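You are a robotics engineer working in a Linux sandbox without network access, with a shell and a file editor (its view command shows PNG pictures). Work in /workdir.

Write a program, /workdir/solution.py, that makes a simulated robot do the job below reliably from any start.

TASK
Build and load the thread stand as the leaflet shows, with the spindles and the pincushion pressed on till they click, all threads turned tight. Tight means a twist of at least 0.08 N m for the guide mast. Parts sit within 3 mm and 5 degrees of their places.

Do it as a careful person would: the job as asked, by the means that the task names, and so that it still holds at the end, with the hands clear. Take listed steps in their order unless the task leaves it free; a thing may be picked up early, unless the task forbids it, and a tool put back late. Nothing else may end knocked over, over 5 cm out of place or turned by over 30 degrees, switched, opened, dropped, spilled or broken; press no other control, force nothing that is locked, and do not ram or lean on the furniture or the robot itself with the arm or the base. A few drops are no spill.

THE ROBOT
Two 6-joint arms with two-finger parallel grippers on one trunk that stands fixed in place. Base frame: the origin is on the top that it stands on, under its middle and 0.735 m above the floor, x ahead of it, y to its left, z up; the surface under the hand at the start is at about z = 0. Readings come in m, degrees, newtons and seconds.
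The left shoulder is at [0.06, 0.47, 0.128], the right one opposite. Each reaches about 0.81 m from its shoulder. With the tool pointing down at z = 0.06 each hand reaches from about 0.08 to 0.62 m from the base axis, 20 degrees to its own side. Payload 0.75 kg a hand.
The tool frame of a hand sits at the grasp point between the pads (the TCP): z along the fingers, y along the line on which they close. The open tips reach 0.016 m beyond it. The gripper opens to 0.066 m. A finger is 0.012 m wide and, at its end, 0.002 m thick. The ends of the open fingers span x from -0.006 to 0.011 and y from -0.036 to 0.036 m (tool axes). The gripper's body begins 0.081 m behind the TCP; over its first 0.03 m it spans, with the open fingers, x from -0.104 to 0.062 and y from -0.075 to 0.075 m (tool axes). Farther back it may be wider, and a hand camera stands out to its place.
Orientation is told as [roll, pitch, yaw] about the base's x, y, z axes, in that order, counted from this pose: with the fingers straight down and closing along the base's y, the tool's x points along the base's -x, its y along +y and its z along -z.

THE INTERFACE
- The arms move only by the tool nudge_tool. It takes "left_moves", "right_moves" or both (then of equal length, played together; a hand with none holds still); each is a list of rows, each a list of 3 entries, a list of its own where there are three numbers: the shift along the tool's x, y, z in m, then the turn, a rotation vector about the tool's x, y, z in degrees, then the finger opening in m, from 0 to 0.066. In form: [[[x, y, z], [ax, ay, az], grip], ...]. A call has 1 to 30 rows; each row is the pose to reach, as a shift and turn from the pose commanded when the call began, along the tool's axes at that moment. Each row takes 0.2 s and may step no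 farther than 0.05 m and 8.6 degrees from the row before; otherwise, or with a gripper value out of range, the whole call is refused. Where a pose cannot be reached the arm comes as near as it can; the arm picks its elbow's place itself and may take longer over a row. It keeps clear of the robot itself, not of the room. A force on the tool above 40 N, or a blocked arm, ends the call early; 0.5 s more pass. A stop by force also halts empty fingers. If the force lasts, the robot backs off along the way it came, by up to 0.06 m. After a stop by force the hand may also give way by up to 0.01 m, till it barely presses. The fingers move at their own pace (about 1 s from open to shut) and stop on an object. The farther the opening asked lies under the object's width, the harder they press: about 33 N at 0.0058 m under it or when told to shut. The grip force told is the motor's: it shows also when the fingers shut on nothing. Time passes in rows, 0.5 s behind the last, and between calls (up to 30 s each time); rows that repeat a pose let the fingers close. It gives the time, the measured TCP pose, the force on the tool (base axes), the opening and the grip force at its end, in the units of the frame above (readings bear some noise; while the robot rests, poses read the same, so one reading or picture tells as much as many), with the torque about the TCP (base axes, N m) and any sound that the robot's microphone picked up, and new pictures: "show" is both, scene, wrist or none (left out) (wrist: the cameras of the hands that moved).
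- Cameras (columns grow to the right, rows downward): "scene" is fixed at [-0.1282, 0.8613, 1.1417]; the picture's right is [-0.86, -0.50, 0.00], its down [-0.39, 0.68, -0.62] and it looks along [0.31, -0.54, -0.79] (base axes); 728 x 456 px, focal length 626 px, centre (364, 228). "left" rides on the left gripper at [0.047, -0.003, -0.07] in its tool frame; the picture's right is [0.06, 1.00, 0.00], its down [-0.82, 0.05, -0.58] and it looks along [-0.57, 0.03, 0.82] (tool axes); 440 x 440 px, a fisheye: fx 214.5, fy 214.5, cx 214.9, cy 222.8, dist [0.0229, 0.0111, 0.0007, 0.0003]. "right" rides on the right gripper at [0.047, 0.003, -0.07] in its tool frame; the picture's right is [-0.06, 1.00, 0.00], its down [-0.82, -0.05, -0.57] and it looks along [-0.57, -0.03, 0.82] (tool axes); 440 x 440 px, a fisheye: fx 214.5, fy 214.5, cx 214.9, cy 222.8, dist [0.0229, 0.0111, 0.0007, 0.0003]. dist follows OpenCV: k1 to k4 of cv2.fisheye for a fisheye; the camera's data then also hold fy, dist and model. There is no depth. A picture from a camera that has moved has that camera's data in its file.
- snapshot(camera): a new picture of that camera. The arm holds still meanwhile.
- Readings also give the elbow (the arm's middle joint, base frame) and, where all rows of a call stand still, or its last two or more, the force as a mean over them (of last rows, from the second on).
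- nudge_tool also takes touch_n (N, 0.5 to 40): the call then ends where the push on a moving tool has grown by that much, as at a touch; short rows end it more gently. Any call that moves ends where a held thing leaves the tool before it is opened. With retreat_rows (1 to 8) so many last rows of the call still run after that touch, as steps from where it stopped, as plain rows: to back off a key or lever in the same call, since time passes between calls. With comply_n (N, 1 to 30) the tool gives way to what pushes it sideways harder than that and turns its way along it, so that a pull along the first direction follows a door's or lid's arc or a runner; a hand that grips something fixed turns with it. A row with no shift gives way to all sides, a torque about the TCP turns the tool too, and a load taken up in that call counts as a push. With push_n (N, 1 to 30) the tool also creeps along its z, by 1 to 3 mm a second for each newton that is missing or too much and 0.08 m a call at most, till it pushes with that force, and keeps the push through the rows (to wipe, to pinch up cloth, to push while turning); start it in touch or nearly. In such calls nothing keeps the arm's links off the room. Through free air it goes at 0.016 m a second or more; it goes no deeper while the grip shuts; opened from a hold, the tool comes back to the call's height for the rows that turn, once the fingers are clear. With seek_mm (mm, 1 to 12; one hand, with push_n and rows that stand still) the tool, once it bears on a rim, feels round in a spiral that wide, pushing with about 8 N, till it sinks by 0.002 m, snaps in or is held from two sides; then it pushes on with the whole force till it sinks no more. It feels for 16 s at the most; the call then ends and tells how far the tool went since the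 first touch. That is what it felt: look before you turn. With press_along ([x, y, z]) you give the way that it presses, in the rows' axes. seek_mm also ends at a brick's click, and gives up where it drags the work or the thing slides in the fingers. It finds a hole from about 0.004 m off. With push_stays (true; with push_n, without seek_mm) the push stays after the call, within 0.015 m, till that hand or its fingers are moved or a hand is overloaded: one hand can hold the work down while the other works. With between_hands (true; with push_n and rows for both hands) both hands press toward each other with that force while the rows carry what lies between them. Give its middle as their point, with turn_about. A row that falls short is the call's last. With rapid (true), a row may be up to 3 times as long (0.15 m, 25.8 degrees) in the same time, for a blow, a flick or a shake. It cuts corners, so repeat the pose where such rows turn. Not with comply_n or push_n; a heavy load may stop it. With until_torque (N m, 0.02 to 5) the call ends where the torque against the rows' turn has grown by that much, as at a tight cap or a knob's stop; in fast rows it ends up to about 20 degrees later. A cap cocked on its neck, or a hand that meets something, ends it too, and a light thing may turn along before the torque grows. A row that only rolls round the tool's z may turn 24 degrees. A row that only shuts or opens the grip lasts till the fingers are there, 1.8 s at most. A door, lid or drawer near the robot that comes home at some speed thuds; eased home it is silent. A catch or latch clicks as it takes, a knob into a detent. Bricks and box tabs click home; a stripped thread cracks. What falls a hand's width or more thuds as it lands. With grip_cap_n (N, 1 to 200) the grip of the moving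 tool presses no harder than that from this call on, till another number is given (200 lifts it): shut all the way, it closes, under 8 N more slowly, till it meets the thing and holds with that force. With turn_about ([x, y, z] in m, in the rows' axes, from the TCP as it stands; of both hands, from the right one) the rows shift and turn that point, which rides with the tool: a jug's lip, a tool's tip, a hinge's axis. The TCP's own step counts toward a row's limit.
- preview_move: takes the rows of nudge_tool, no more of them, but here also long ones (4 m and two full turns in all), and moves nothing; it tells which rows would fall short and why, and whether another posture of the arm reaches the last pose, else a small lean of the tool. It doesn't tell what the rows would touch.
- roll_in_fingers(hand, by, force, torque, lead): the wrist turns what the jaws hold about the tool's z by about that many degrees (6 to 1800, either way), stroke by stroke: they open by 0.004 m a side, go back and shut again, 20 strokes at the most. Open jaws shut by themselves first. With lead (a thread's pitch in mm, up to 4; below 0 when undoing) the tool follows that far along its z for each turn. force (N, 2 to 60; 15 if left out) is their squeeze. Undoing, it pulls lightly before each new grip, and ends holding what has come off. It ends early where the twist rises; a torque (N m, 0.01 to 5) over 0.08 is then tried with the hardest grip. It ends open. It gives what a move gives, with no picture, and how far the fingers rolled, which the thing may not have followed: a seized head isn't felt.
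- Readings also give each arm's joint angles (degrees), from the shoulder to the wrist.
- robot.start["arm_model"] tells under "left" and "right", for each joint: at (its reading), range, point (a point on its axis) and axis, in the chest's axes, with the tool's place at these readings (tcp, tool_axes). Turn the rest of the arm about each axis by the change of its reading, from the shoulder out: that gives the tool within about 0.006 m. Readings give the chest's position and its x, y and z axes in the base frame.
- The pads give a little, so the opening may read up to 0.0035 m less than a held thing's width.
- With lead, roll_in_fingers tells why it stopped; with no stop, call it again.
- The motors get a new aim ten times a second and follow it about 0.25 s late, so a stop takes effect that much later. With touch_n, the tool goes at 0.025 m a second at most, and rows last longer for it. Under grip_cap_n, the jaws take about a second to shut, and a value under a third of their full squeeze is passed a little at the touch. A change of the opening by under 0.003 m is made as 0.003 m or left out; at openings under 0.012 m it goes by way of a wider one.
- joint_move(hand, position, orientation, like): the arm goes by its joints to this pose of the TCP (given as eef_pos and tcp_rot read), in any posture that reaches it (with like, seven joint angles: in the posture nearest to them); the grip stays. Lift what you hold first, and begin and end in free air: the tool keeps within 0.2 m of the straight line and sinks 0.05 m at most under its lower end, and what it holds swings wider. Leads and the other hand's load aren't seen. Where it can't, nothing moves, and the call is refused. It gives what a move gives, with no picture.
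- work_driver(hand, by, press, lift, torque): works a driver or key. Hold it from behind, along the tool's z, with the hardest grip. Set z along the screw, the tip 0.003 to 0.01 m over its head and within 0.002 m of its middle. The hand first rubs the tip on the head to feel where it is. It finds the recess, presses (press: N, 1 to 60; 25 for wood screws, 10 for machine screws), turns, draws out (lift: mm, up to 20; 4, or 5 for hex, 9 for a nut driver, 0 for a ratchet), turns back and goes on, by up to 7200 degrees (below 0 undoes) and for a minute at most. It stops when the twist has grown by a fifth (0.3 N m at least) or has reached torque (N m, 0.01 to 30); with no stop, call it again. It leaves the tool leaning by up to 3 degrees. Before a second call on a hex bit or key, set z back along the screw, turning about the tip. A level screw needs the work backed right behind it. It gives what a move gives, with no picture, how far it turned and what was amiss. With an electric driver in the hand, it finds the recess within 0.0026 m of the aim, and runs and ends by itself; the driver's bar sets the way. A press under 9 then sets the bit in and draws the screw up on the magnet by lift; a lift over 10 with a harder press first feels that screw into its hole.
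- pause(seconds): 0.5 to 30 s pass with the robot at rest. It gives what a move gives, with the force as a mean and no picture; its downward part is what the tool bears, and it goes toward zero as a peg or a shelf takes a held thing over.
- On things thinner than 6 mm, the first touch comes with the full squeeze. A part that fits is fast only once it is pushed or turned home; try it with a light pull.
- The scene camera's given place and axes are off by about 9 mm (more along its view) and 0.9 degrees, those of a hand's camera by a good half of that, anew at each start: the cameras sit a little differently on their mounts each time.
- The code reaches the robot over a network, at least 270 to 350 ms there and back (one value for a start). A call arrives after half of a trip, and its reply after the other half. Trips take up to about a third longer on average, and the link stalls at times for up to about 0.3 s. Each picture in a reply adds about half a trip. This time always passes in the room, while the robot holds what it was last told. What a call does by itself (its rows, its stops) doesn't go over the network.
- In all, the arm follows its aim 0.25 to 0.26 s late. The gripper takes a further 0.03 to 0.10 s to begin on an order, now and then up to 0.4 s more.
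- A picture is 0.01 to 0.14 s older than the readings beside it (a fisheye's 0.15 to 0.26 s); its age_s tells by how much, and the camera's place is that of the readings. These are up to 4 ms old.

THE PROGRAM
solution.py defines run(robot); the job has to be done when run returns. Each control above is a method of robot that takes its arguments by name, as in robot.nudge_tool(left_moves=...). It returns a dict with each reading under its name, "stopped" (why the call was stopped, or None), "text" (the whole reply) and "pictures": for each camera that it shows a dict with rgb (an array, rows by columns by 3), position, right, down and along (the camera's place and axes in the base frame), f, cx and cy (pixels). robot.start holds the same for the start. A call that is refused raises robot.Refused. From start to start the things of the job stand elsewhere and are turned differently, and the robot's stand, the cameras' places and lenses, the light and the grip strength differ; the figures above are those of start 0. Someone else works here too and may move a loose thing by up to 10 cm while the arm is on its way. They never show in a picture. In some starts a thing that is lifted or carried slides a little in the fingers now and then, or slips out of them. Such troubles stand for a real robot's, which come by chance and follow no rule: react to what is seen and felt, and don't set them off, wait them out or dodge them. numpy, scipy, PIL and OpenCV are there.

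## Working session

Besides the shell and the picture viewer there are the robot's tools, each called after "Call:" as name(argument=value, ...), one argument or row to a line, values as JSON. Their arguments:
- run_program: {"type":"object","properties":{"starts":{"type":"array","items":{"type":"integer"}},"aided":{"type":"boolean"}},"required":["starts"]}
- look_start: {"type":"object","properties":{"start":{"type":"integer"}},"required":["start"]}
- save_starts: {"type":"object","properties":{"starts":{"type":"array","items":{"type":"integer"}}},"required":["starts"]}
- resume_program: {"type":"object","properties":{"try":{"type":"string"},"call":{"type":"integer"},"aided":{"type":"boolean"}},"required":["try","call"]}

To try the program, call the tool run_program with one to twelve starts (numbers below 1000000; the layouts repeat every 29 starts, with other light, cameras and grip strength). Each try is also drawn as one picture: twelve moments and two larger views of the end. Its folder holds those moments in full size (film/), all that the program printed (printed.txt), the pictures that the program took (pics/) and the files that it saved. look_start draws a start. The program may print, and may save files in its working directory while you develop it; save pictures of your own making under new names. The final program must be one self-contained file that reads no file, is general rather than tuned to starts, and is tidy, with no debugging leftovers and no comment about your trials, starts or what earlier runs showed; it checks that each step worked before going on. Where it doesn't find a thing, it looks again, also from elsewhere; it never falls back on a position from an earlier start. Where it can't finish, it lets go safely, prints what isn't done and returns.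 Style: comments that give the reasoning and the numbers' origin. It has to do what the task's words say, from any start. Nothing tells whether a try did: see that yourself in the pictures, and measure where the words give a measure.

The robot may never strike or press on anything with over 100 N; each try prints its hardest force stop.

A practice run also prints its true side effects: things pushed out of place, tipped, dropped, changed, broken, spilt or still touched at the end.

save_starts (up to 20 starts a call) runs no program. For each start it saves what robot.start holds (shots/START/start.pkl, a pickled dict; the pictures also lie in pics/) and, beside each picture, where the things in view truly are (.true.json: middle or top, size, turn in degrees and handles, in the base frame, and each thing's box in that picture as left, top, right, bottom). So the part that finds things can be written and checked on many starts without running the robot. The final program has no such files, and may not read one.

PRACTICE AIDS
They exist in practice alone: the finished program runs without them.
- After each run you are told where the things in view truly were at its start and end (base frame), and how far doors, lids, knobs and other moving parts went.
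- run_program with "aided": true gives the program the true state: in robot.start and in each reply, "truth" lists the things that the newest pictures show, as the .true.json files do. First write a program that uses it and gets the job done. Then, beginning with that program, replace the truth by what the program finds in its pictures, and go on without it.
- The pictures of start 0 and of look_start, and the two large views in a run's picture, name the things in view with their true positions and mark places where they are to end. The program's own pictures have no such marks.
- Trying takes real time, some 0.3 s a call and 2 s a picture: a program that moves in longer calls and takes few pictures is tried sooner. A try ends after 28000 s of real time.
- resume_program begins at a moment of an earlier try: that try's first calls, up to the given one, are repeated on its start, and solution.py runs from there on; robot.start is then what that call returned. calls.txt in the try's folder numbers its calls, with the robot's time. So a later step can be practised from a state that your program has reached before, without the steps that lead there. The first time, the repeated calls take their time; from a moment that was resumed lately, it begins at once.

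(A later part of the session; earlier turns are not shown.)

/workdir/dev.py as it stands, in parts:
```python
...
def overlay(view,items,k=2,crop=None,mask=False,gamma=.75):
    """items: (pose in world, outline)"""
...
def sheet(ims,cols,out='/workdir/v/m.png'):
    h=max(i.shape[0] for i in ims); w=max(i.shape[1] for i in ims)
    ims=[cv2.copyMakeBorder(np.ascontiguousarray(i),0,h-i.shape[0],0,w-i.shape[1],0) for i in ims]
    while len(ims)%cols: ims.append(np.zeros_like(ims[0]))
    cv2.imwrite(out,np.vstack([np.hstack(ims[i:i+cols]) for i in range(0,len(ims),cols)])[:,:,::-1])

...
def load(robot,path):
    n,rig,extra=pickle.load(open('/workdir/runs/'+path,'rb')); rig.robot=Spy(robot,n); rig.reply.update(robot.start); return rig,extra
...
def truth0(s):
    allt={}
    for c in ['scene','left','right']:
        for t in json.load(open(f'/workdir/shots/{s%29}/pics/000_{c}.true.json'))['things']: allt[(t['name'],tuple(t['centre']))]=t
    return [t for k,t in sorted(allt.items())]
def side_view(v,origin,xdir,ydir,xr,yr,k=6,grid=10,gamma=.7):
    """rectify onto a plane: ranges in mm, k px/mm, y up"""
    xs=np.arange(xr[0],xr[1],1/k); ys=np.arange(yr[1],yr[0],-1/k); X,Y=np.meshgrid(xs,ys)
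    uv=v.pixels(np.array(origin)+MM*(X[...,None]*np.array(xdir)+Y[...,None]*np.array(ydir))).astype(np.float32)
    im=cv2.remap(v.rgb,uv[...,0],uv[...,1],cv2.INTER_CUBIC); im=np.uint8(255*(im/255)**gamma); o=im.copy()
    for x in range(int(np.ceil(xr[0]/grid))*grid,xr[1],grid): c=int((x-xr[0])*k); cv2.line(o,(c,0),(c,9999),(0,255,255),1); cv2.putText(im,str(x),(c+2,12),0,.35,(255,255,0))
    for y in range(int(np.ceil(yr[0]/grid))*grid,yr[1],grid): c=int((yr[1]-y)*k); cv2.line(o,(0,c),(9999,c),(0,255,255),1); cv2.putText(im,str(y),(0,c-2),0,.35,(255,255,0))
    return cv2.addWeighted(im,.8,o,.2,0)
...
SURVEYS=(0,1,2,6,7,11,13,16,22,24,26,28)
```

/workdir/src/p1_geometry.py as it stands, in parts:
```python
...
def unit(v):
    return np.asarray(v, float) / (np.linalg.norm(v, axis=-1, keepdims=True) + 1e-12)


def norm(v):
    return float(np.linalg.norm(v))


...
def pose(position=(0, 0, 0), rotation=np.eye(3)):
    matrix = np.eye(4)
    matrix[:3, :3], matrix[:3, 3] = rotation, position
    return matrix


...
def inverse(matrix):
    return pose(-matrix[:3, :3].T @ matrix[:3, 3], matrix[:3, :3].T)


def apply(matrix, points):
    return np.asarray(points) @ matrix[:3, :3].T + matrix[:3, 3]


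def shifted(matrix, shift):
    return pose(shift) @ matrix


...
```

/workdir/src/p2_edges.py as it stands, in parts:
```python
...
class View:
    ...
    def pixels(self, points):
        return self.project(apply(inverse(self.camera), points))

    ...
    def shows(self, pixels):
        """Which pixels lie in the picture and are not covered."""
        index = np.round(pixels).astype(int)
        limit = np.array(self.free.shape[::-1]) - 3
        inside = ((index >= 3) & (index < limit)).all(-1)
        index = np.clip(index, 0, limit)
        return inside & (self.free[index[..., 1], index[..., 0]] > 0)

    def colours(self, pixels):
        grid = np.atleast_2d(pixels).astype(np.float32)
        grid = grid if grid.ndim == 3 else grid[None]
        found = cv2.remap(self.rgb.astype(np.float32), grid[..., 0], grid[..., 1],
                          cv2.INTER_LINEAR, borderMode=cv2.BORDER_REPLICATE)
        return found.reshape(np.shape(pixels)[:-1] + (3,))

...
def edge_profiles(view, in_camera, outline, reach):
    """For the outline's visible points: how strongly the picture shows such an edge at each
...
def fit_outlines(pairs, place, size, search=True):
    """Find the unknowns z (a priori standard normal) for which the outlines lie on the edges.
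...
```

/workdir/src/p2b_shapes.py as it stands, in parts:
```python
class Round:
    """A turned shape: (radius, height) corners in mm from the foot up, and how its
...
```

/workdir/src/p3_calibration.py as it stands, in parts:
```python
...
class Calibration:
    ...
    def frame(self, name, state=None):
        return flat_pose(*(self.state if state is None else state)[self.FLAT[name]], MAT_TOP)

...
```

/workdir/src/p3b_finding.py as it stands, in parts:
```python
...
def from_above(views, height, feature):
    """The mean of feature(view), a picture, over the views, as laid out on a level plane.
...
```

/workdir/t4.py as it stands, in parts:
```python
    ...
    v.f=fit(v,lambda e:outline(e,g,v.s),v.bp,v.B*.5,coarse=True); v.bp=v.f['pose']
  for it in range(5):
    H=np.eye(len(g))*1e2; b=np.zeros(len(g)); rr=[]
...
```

View /workdir/start0/pics/000_scene.png

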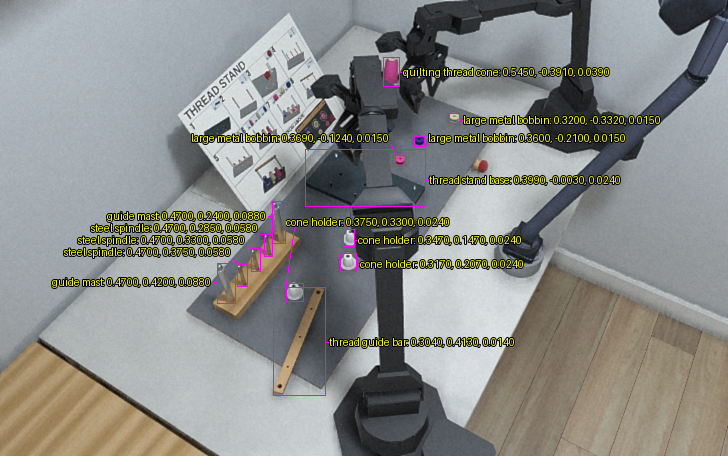

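```bash
cd /workdir && cat tools_sum.py && python3 tools_sum.py | cut -c1-330 | head -32
```

```text
import json,glob,sys
def load(s):
    allt={}
    for c in ['scene','left','right']:
        for t in json.load(open(f'shots/{s}/pics/000_{c}.true.json'))['things']:
            allt[(t['name'],tuple(t['centre']))]=t
    return [t for k,t in sorted(allt.items())]
if __name__=='__main__':
  for s in range(32):
    T=load(s)
    def f(n): return ' '.join('(%3d,%4d%s)'%(t['centre'][0]*1e3,t['centre'][1]*1e3,(' z%d t%d'%(t['centre'][2]*1e3,t['tilt']) if (t['tilt'] or abs(t['foot_top_z'][0]-.009)>.002) else '')) for t in T if t['name']==n)
    def g(n): return ' '.join('(%3d,%4d y%4d%s)'%(t['centre'][0]*1e3,t['centre'][1]*1e3,t['yaw'],(' z%d t%d'%(t['centre'][2]*1e3,t['tilt']) if t['tilt'] else '')) for t in T if t['name']==n)
    m=[t for t in T if t['name']=='guide mast']
    print(s,len(T),'base',g('thread stand base'),'bar',g('thread guide bar'),'mast',m[0]['centre'][:2],m[-1]['centre'][:2])
    print('     H',f('cone holder'),'C',f('quilting thread cone'),'B',f('large metal bobbin'), set(t['name'] for t in T)-{'cone holder','quilting thread cone','large metal bobbin','thread stand base','thread guide bar','guide mast','steel spindle'} or '')
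0 16 base (399,  -3 y-179) bar (304, 413 y -76) mast [0.47, 0.24] [0.47, 0.42]
     H (317, 207) (347, 147) (375, 330) C (441,-126) (502,-246) (545,-391 z39 t18) B (320,-332) (360,-210) (369,-124) 
1 16 base (472,  54 y  84) bar (211, 151 y  81) mast [0.47, 0.24] [0.47, 0.42]
     H (389, 351) (395, 454) (560, 402 z21 t24) C (383,-472 z33 t0) (502,-144) (523,-275) B (312,-160) (314,-218) (348,-292) 
2 16 base (381,  24 y 178) bar (250, 283 y -46) mast [0.47, 0.14] [0.47, 0.32]
     H (386, 349) (561, 325 z21 t23) (564, 217 z20 t20) C (469,-494 z39 t20) (510,-392) (515,-210) B (317,-305) (325,-438) (365,-135) 
3 16 base (380,  50 y -90) bar (249, 126 y 105) mast [0.47, 0.24] [0.47, 0.42]
     H (342, 257) (405, 416) (531, 435) C (451,-470 z33 t0) (497,-316) (511,  86) B (327,-177) (358,-294) (359,-368) 
4 16 base (380,  50 y -90) bar (224, 317 y-137) mast [0.47, 0.24] [0.47, 0.42]
     H (368, 234) (388, 336) (436, 492 z20 t22) C (432,-340) (446,-465 z33 t0) (494, -21) B (321,-111) (347,-378) (348,-218) 
5 16 base (405,  -5 y 178) bar (185, 329 y-158 z12 t4) mast [0.463, 0.413] [0.464, 0.233]
     H (345, 215) (527, 484 z21 t25) (553, 396 z21 t24) C (446,-152) (449,-406 z38 t14) (531,-385) B (324,-162) (331,-275) (342,-360) 
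6 16 base (380,  14 y  93) bar (235, 194 y 110) mast [0.47, 0.24] [0.47, 0.42]
     H (311, 371) (363, 489 z21 t25) (378, 397) C (436,-394 z39 t19) (510, -63) (575,-291 z37 t12) B (314,-306) (360,-150) (372,-349) 
7 16 base (383,  -2 y -90) bar (226, 260 y 118) mast [0.474, 0.188] [0.474, 0.368]
     H (358, 170) (398, 271) (541, 319) C (399,-450 z38 t15) (517,-168) (540,-392) B (314,-180) (337,-350) (350,-307) 
8 16 base (380, -50 y -90) bar (212, 276 y 136) mast [0.47, 0.14] [0.47, 0.32]
     H (351, 153) (373, 216) (548, 332) C (428,-495 z39 t17) (505,-133) (546,-329) B (320,-436) (336,-252) (360,-310) 
9 16 base (380, -50 y -90) bar (188, 212 y -64 z11 t6) mast [0.47, 0.14] [0.47, 0.32]
     H (335, 299) (438, 395 z20 t18) (510, 391 z21 t23) C (477,-280) (523,-192) (534,-508 z37 t11) B (316,-352) (324,-434) (375,-310) 
10 16 base (380,  50 y -90) bar (255, 154 y  78) mast [0.47, 0.24] [0.47, 0.42]
     H (332, 347) (345, 256) (372, 459) C (503,  49) (538,-367) (570,-199 z38 t14) B (311,-337) (316,-128) (377,-372) 
11 16 base (412,  59 y -94) bar (188, 274 y -99 z10 t11) mast [0.47, 0.248] [0.471, 0.428]
     H (329, 255) (338, 392) (536, 296) C (421,-200) (500,-148) (544,-268) B (356,-201) (357,-141) (366,-362) 
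12 16 base (379, -20 y-177) bar (186, 271 y -32 z12 t4) mast [0.47, 0.24] [0.47, 0.42]
     H (368, 151) (380, 415) (454, 493 z20 t20) C (457,-409 z33 t0) (476,-149) (541,-230) B (311,-353) (359,-340) (361,-254) 
13 16 base (378,  65 y -90) bar (249, 288 y -75) mast [0.466, 0.435] [0.467, 0.255]
     H (340, 505 z21 t26) (344, 277) (557, 464 z21 t23) C (397,-328) (494,  23) (549,-336) B (316,-292) (339,-191) (360,-255) 
14 16 base (425, -19 y-178) bar (184, 158 y 156 z12 t4) mast [0.465, 0.413] [0.466, 0.233]
     H (346, 189) (355,  92) (389, 467) C (421,-407 z38 t14) (446,-145) (573,-272 z33 t0) B (310,-167) (321,-327) (334,-254) 
15 16 base (380,  50 y -90) bar (147, 117 y  81) mast [0.47, 0.24] [0.47, 0.42]
     H (375, 330) (388, 493 z20 t21) (547, 297) C (443,-353) (453,-207) (520,  25) B (314,-201) (321,-360) (342,-115) 
```

```bash
cd /workdir && cat t13.py t24.py | cut -c1-260; python3 - <<'E'
from dev import *
for s in (4,0):
  seen=set()
  for t in truth0(s):
    if t['name'] not in seen: seen.add(t['name']); print({k:v for k,v in t.items() if k!='box'})
E
```

```text
from dev import *
from scipy.optimize import minimize
V=[v for t,v in pickle.load(open('runs/010_start4/views.pkl','rb'))]
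def fit_shape(make,theta,inst,names,iters=4):
    """inst: list of (pose, [views]); per-view small shifts are refit each round"""
    theta=np.array(theta,float); inst=[[(M.copy(),v) for v in vs] for M,vs in inst]; items=[x for l in inst for x in l]
    for it in range(iters):
        S=make(*theta)
        for k,(M,v) in enumerate(items):
            sp=np.array([2,2,.3])*MM*(1 if it==0 else .4); C=inverse(v.camera)
            f=fit_outlines([(v,S.outline)],lambda z:[C@shifted(M,sp*z)],3,it==0); items[k]=(shifted(M,sp*f.z),v)
        def score(t):
            S=make(*t); s=0
            for M,v in items:
                st,_=edge_profiles(v,inverse(v.camera)@M,S.outline,1); s+=np.tanh(np.maximum(st[:,1:4].mean(1),0)/.15).mean() if len(st) else 0
            return s
        for step in(.4,.2,.1):
            for j in range(len(theta)):
                c=[theta+np.eye(len(theta))[j]*step*k for k in(-2,-1,0,1,2)]; theta=c[int(np.argmax([score(t) for t in c]))]
    print(dict(zip(names.split(),theta.round(1).tolist())))
    S=make(*theta)
    return [overlay(v,[(M,S.outline)],5,(*v.pixels(apply(M,(0,0,S.heights.max()/2))),36)) if S.heights.max()<.04 else overlay(v,[(M,S.outline)],2.5,(*v.pixels(apply(M,(0,0,S.heights.max()/2))),72)) for M,v in items]
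def P(x,y,z=9): return pose(np.array([x,y,z])*MM)
PINK=(-.45,.8,-.2,0); RED=(-.8,.5,.3,0); BEIGE=(-.9,0,.9,0); WOOD=(-.8,0,.8,0); BLUE=(.6,.3,-.9,0)
ims=[]
if __name__=='__main__':
  ims+=fit_shape(lambda r0,r1,z1,r2,z2,rb,zt:Round([(r0,3),(r1,z1),(r2,z2)],PINK,[(rb,zt,DARKER)]),[21.5,17.5,61,12,65,7,72],[(P(427,-341),[V[5],V[6]])],'r0 r1 z1 r2 z2 rb zt')
  ims+=fit_shape(lambda r0,z0,r1,r2,z2,rb:Round([(r0,0),(r0,z0),(r1,z0),(r2,z2)],BRIGHTER,[(rb,z2,DARKER)]),[18,3,11.5,9.3,30,4.5],[(P(391,187),[V[7],V[8],V[10]]),(P(381,334),[V[7],V[8],V[9],V[10]])],'r0 z0 r1 r2 z2 rb')
  ims+=fit_shape(lambda r0,z0,rb:Round([(r0,0),(r0,z0)],PINK,[(rb,z0,DARKER)]),[12.5,11,3.2],[(P(344.5,-218.5),[V[3],V[4],V[1]])],'r0 z0 rb')
  ims+=fit_shape(lambda r,h,zc:Round([(r*np.cos(a),zc+h*np.sin(a)) for a in np.linspace(-.7,1.4,8)],RED),[16.5,12,16],[(P(265,-202),[V[1],V[3],V[4],V[0]])],'r h zc')
  sheet(ims,6)
from dev import *
S=pickle.load(open('surv.pkl','rb'))
def matcol(cal,v):
    P=apply(cal.frame('mat'),np.c_[(np.random.default_rng(0).random((1500,2))*2-1)*MAT_HALF,np.zeros(1500)]); px=v.pixels(P); return np.median(v.colours(px[v.shows(px)]),0)
im=np.full((700,900,3),255,np.uint8); rng=np.random.default_rng(0)
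f=lambda a,b:(int(330+a*300),int(380-b*200))
for a in np.arange(-1,2,.25): cv2.line(im,f(a,-2),f(a,2),(220,220,220)); cv2.putText(im,'%.2f'%a,f(a,-1.5),0,.35,(0,0,0))
for b in np.arange(-1.5,2,.25): cv2.line(im,f(-2,b),f(2,b),(220,220,220)); cv2.putText(im,'%.2f'%b,f(-1.05,b),0,.35,(0,0,0))
col={'quilting thread cone':(255,0,0),'large metal bobbin':(0,0,255),'thread guide bar':(0,160,0),'cone holder':(0,0,0),'rack':(0,220,220),'red':(200,0,200),'thread stand base':(255,160,0)}
for s in SURVEYS:
    cal,V=S[s]; T=truth0(s); b=[t for t in T if t['name']=='thread stand base'][0]; off=np.r_[cal.state[37:39]-b['centre'][:2],0]
    cast={h:np.median([c/c.mean() for c in[matcol(cal,v) for v in V if v.hand==h]],0) for h in SIDE}
    m=np.mean([t['centre'] for t in T if t['name']=='guide mast'],0); T=T+[dict(name='rack',centre=[m[0]-.015,m[1],.034])]
    if s==28: T+=[dict(name='red',centre=[.269,-.065,.023])]*4
    for t in T:
        if t['name'] not in col: continue
        P=np.array(t['centre'])+off+rng.normal(size=(5,3))*[.004,.004,.002]
        for v in V:
            px=v.pixels(P)
            if norm(P[0]-v.camera[:3,3])>.42: continue
            for c in v.colours(px)[v.shows(px)]/cast[v.hand]:
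                k=c.mean()+8; cv2.circle(im,f((c[0]-c[1])/k,(c[2]-(c[0]+c[1])/2)/k),1,col[t['name']],-1)
sheet([im],1)
{'name': 'cone holder', 'centre': [0.368, 0.234, 0.024], 'size': [0.036, 0.036, 0.03], 'yaw': -155.0, 'tilt': 0, 'foot_top_z': [0.009, 0.039]}
{'name': 'guide mast', 'centre': [0.47, 0.24, 0.088], 'size': [0.014, 0.014, 0.149], 'yaw': 90.0, 'tilt': 0, 'foot_top_z': [0.013, 0.162]}
{'name': 'large metal bobbin', 'centre': [0.321, -0.111, 0.015], 'size': [0.025, 0.025, 0.011], 'yaw': -1.0, 'tilt': 0, 'foot_top_z': [0.009, 0.02]}
{'name': 'quilting thread cone', 'centre': [0.432, -0.34, 0.042], 'size': [0.05, 0.05, 0.066], 'yaw': 3.0, 'tilt': 0, 'foot_top_z': [0.009, 0.075]}
{'name': 'steel spindle', 'centre': [0.47, 0.285, 0.058], 'size': [0.008, 0.008, 0.09], 'yaw': 90.0, 'tilt': 0, 'foot_top_z': [0.013, 0.103]}
{'name': 'thread guide bar', 'centre': [0.224, 0.317, 0.014], 'size': [0.244, 0.02, 0.009], 'yaw': -137.0, 'tilt': 0, 'foot_top_z': [0.009, 0.018]}
{'name': 'thread stand base', 'centre': [0.38, 0.05, 0.024], 'size': [0.26, 0.13, 0.03], 'yaw': -90.0, 'tilt': 0, 'foot_top_z': [0.009, 0.039]}
{'name': 'cone holder', 'centre': [0.317, 0.207, 0.024], 'size': [0.036, 0.036, 0.03], 'yaw': 81.0, 'tilt': 0, 'foot_top_z': [0.009, 0.039]}
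{'name': 'guide mast', 'centre': [0.47, 0.24, 0.088], 'size': [0.014, 0.014, 0.149], 'yaw': 90.0, 'tilt': 0, 'foot_top_z': [0.013, 0.162]}
{'name': 'large metal bobbin', 'centre': [0.32, -0.332, 0.015], 'size': [0.025, 0.025, 0.011], 'yaw': 13.0, 'tilt': 0, 'foot_top_z': [0.009, 0.02]}
{'name': 'quilting thread cone', 'centre': [0.441, -0.126, 0.042], 'size': [0.05, 0.05, 0.066], 'yaw': 126.0, 'tilt': 0, 'foot_top_z': [0.009, 0.075]}
{'name': 'steel spindle', 'centre': [0.47, 0.285, 0.058], 'size': [0.008, 0.008, 0.09], 'yaw': 90.0, 'tilt': 0, 'foot_top_z': [0.013, 0.103]}
{'name': 'thread guide bar', 'centre': [0.304, 0.413, 0.014], 'size': [0.244, 0.02, 0.009], 'yaw': -76.0, 'tilt': 0, 'foot_top_z': [0.009, 0.018]}
{'name': 'thread stand base', 'centre': [0.399, -0.003, 0.024], 'size': [0.26, 0.13, 0.03], 'yaw': -179.0, 'tilt': 0, 'foot_top_z': [0.009, 0.039]}
```

```bash
cd /workdir && python3 - <<'E'
from dev import *
S=pickle.load(open('surv.pkl','rb'))
ims=[]
for s in (0,7,11,13):
    cal,V=S[s]
    for t in truth0(s):
        if t['name']=='quilting thread cone' and not t['tilt']:
            c=np.array(t['centre']); best=[]
            for v in V:
                d=c-v.camera[:3,3]; px=v.pixels(c)
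                if v.shows(px): best.append((norm(d)+.25*abs(unit(d)[2]),v))
            v=min(best,key=lambda b:b[0])[1]; d=unit((c-v.camera[:3,3])*[1,1,0])
            ims.append(side_view(v,c-[0,0,.033],np.cross(d,UP),UP,(-40,40),(-25,95),4))
print(len(ims)); sheet(ims[:8],4)
E
```

```text
10
```

View /workdir/v/m.png

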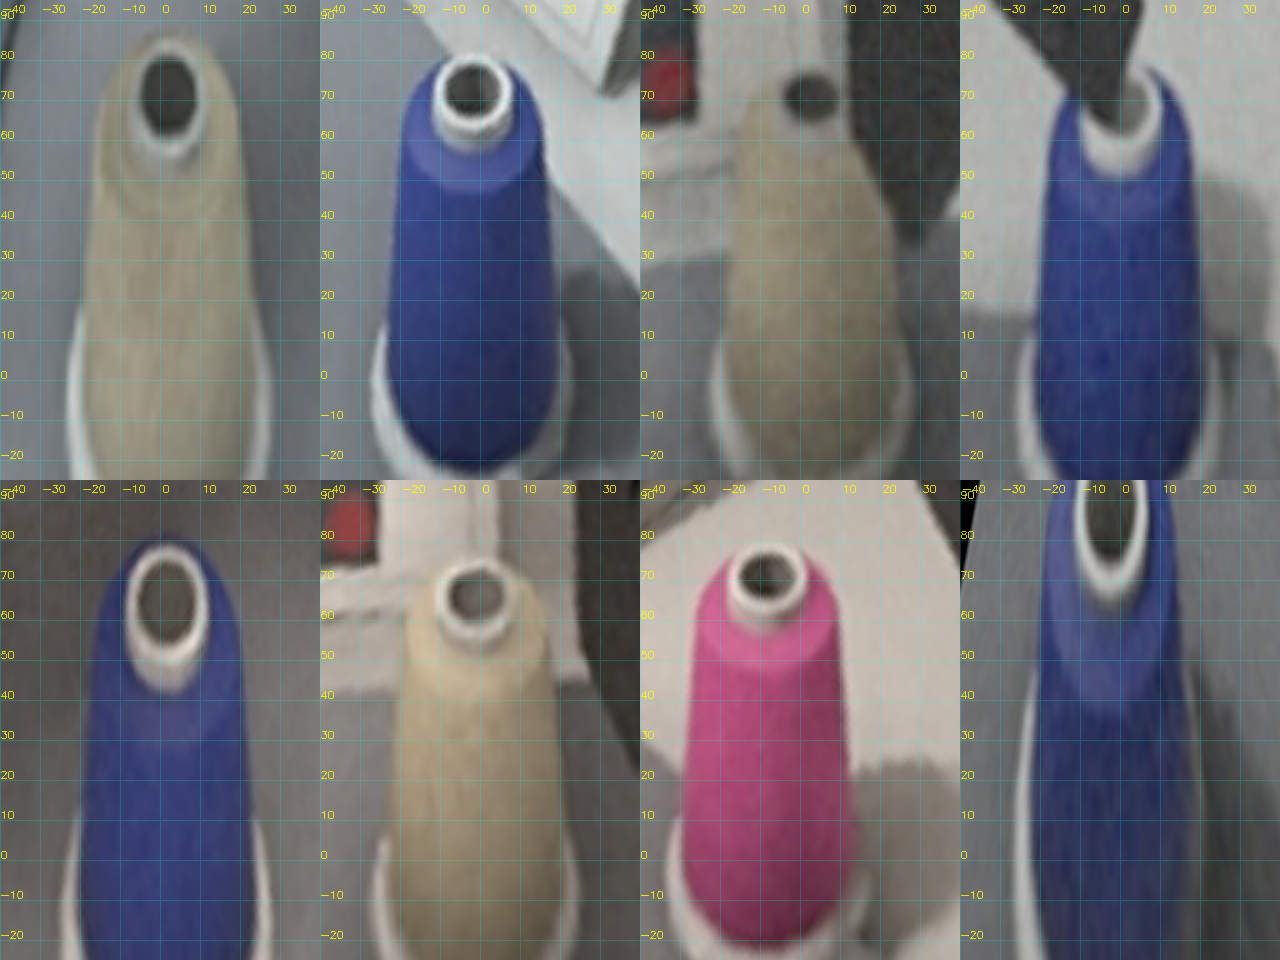

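```bash
cd /workdir && cat > t26.py <<'E'
from dev import *
S=pickle.load(open('surv.pkl','rb'))
PINK=(-.45,.8,-.2,0); RED=(-.8,.5,.3,0); BEIGE=(-.9,0,.9,0); WOOD=(-.8,0,.8,0); BLUE=(.6,.3,-.9,0)
inst=[]
for s in SURVEYS:
    cal,V=S[s]; T=truth0(s); b=[t for t in T if t['name']=='thread stand base'][0]; off=np.r_[cal.state[37:39]-b['centre'][:2],0]
    for t in T:
        if t['name']=='quilting thread cone' and not t['tilt']:
            c=np.array(t['centre'])+off; vs=sorted([v for v in V if v.shows(v.pixels(c)) and norm(c-v.camera[:3,3])<.38],key=lambda v:norm(c-v.camera[:3,3]))[:3]
            if len(vs)<2: continue
            col=vs[0].colours(vs[0].pixels(c)); k=col.mean()+8
            look=PINK if (col[0]-col[1])/k>.5 else BLUE if (col[2]-col[0])/k>.4 else None
            if look: inst.append([pose(c-[0,0,.033]),vs,look])
print(len(inst))
def make(look,r0,z0,r1,z1,rb,rt): return Round([(r0,z0),(r1,z1)],look,[(rb,66,DARKER),(rt,66,BRIGHTER)])
th=np.array([22,3,17.5,60,7,9.7])
for it in range(3):
    for I in inst:
        M,vs,look=I; sh=make(look,*th); sp=np.array([3,3,1])*MM*(1 if it==0 else .4)
        f=fit_outlines([(v,sh.outline) for v in vs],lambda z:[inverse(v.camera)@shifted(M,sp*z) for v in vs],3,it==0); I[0]=shifted(M,sp*f.z)
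    def score(t):
        sh={l:make(l,*t) for l in(PINK,BLUE)}; s=0
        for M,vs,look in inst:
            for v in vs:
                st,_=edge_profiles(v,inverse(v.camera)@M,sh[look].outline,1); s+=np.tanh(np.maximum(st[:,1:4].mean(1),0)/.2).mean() if len(st) else 0
        return s
    for step in(.5,.2):
        for j in range(len(th)):
            c=[th+np.eye(len(th))[j]*step*k for k in(-2,-1,0,1,2)]; th=c[int(np.argmax([score(t) for t in c]))]
    print(th,np.array([I[0][2,3] for I in inst])/MM)
sheet([overlay(v,[(M,make(look,*th).outline)],3,(*v.pixels(apply(M,(0,0,.033))),40)) for M,vs,look in inst[:5] for v in vs[:2]],5)
E
time python3 t26.py
```

```text
15
[20.8  2.5 17.4 59.1  6.  10.4] [16.11 14.62 14.41 12.95 14.64 15.39 12.84 14.86 13.76 15.61 14.91 14.67 15.57 13.76 14.74]
[20.5  2.4 17.4 59.1  6.  10.2] [16.72 15.58 15.67 13.74 14.97 16.25 14.05 16.09 14.8  16.11 15.64 15.75 16.86 14.51 16.09]
[20.5  2.4 17.4 58.6  6.  10.2] [16.97 16.12 16.67 14.57 15.21 16.79 14.9  17.   15.5  16.29 15.91 16.76 17.26 15.36 17.17]
real	0m13.288s
user	0m12.803s
sys	0m0.284s
```

View /workdir/v/m.png

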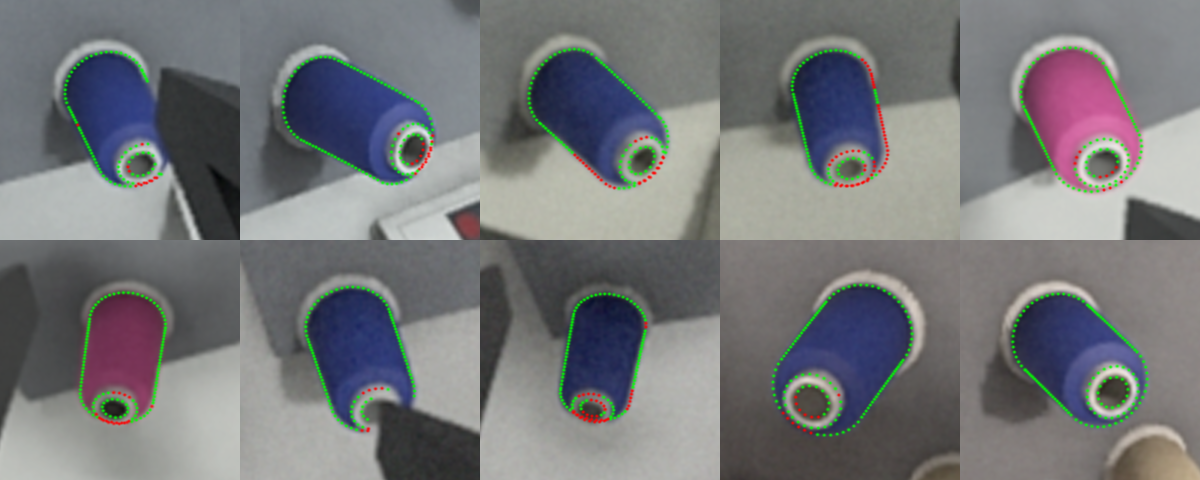

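```bash
cd /workdir && python3 - <<'E'
s=open('t26.py').read()
s=s.replace("def make(look,r0,z0,r1,z1,rb,rt): return Round([(r0,z0),(r1,z1)],look,[(rb,66,DARKER),(rt,66,BRIGHTER)])","def make(look,r0,z0,r1,z1,rb,rt,zt,rf,zf): return Round([(r0,z0),(r1,z1)],look,[(rb,zt,DARKER),(rt,zt,BRIGHTER),(rf,zf,BRIGHTER)])")
s=s.replace("th=np.array([22,3,17.5,60,7,9.7])","th=np.array([21,6,17.5,65,6.5,9.7,72,25,2])").replace("np.array([3,3,1])","np.array([3,3,.1])").replace("range(3):","range(5):").replace(",np.array([I[0][2,3] for I in inst])/MM","")
open('t26.py','w').write(s)
E
time python3 t26.py
```

```text
15
[20.7  7.4 17.5 64.5  6.5 10.4 72.3 24.9  2.9]
[20.7  8.3 17.5 64.5  6.4 10.2 72.8 24.9  3.9]
[20.7  9.3 17.5 65.5  6.4 10.2 73.1 24.9  4.6]
[20.7  9.3 17.5 65.5  6.4 10.2 73.4 24.9  5.1]
[20.7  9.7 17.5 65.9  6.4 10.2 73.4 24.9  5.3]
real	0m32.373s
user	0m32.088s
sys	0m0.268s
```

View /workdir/v/m.png

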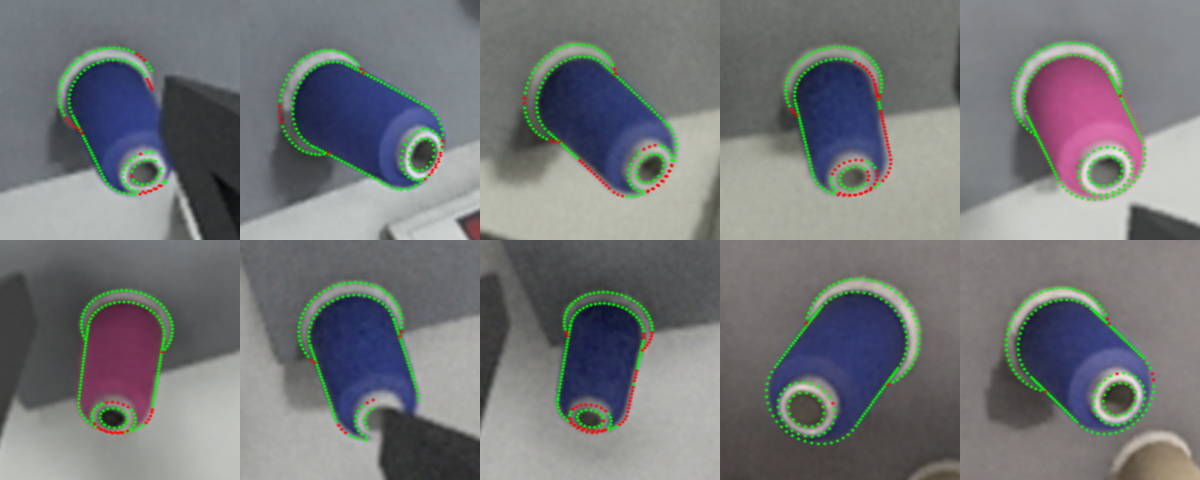

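```bash
cd /workdir
cat > t27.py <<'E'
from dev import *
S=pickle.load(open('surv.pkl','rb'))
def cast(cal,V):
    g=np.mgrid[-1:1:20j,-1:1:20j].reshape(2,-1).T*MAT_HALF; P=apply(cal.frame('mat'),np.c_[g,0*g[:,0]])
    for h in SIDE:
        c=np.vstack([v.colours(v.pixels(P))[v.shows(v.pixels(P))] for v in V if v.hand==h]); w=np.median(c/(c.mean(1,keepdims=True)+1e-3),0)
        for v in V:
            if v.hand==h: v.white=w
def tones(v):
    r,g,b=np.moveaxis(cv2.GaussianBlur(np.float32(v.rgb),(0,0),.8)/np.float32(v.white),-1,0); k=(r+g+b)/3+8
    return (r-g)/k+1j*(b-(r+g)/2)/k
def member(v,c,spread):
    t=tones(v)/c; return np.clip(abs(t)/.3-1,0,1)*np.exp(-.5*(np.angle(t)/(spread*DEG))**2)
if __name__=='__main__':
  ims=[]
  for s in SURVEYS:
    cal,V=S[s]; cast(cal,V)
    im,w=from_above(V,.024,lambda v:member(v,1.12-.5j,11)); im=cv2.GaussianBlur(im,(0,0),3); im[w<.5]=0; im[TABLE[...,0]>.58]=0
    p=np.r_[TABLE.reshape(-1,2)[im.argmax()],.024]; print(s,p,im.max())
    if s in(0,6,11,26,1,7):
      vs=sorted([v for v in V if v.shows(v.pixels(p))],key=lambda v:norm(p-v.camera[:3,3]))[:6]
      for v in vs: ims.append(overlay(v,[],5,(*v.pixels(p),19)))
  sheet(ims,6); pickle.dump(S,open('surv.pkl','wb'))
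E
python3 t27.py
```

```text
0 [ 0.18 -0.2   0.02] 0.6275778876014871
1 [ 0.28 -0.06  0.02] 0.8809934286377084
2 [ 0.3  -0.23  0.02] 0.8751585460179937
6 [ 0.58 -0.29  0.02] 0.17533031006905295
7 [ 0.27 -0.39  0.02] 0.8760781932550837
11 [ 0.58 -0.11  0.02] 0.421842024173063
13 [ 0.2  -0.24  0.02] 0.8457532725111759
16 [ 0.13 -0.08  0.02] 0.8284324342919008
22 [ 0.24 -0.2   0.02] 0.8732046604906685
24 [ 0.25 -0.23  0.02] 0.867303844166048
26 [ 0.5  -0.25  0.02] 0.17625357999364266
28 [ 0.27 -0.07  0.02] 0.877270756710258
```

View /workdir/v/m.png

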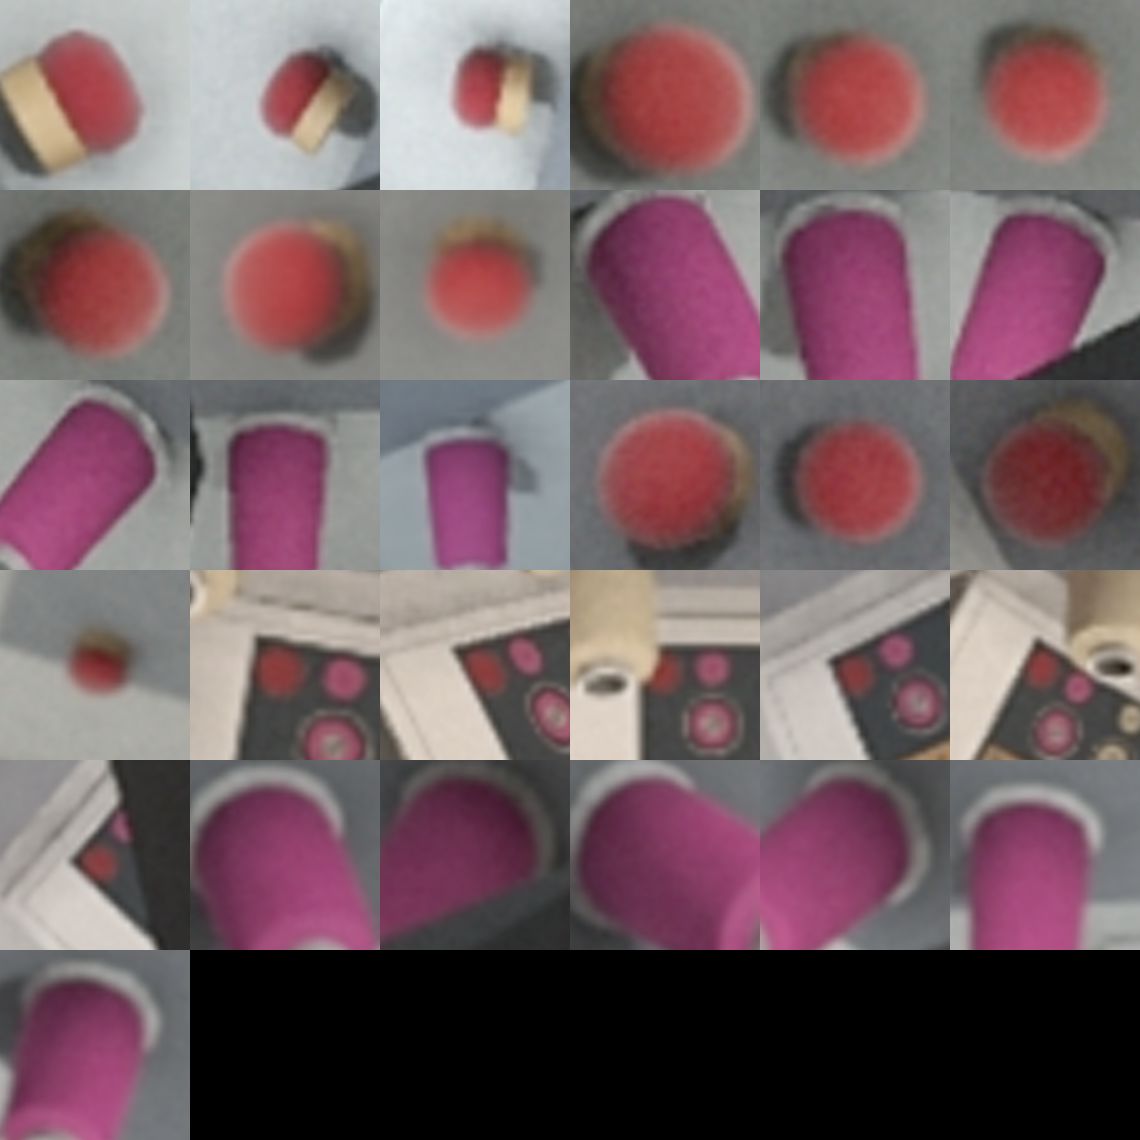

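```bash
cd /workdir && cat > t28.py <<'E'
from t27 import *
ims=[]
for s in (6,11,26):
    cal,V=S[s]
    im,w=from_above(V,.028,lambda v:member(v,.22-.4j,25)); im=cv2.GaussianBlur(im,(0,0),3); im[w<.5]=0; im[(TABLE[...,0]>.3)|(TABLE[...,1]>.04)]=0
    p=np.r_[TABLE.reshape(-1,2)[im.argmax()],.024]; print(s,p/MM,im.max())
    vs=sorted([v for v in V if v.shows(v.pixels(p))],key=lambda v:norm(p-v.camera[:3,3]))[:5]
    ims+=[overlay(v,[],5,(*v.pixels(p),19)) for v in vs]+[np.zeros((9,9,3),np.uint8)]*(5-len(vs))
cal,V=S[0]; p=np.array([.18,-.197,.0165]); v=min([v for v in V if v.shows(v.pixels(p))],key=lambda v:norm(p-v.camera[:3,3]))
sheet(ims,5); a=cv2.imread('v/m.png')[:,:,::-1]
d=unit(p-v.camera[:3,3]); x=unit(np.cross(d,UP)); sheet([a,side_view(v,p,x,np.cross(x,d),(-30,30),(-30,30),9,5)],1); print(d)
E
python3 t28.py
```

```text
6 [ 162.5 -107.5   24. ] 0.8637187234297949
11 [ 152.5 -122.5   24. ] 0.8749438777678721
26 [ 157.5 -115.    24. ] 0.8882879009024595
[-0.09 -0.23 -0.97]
```

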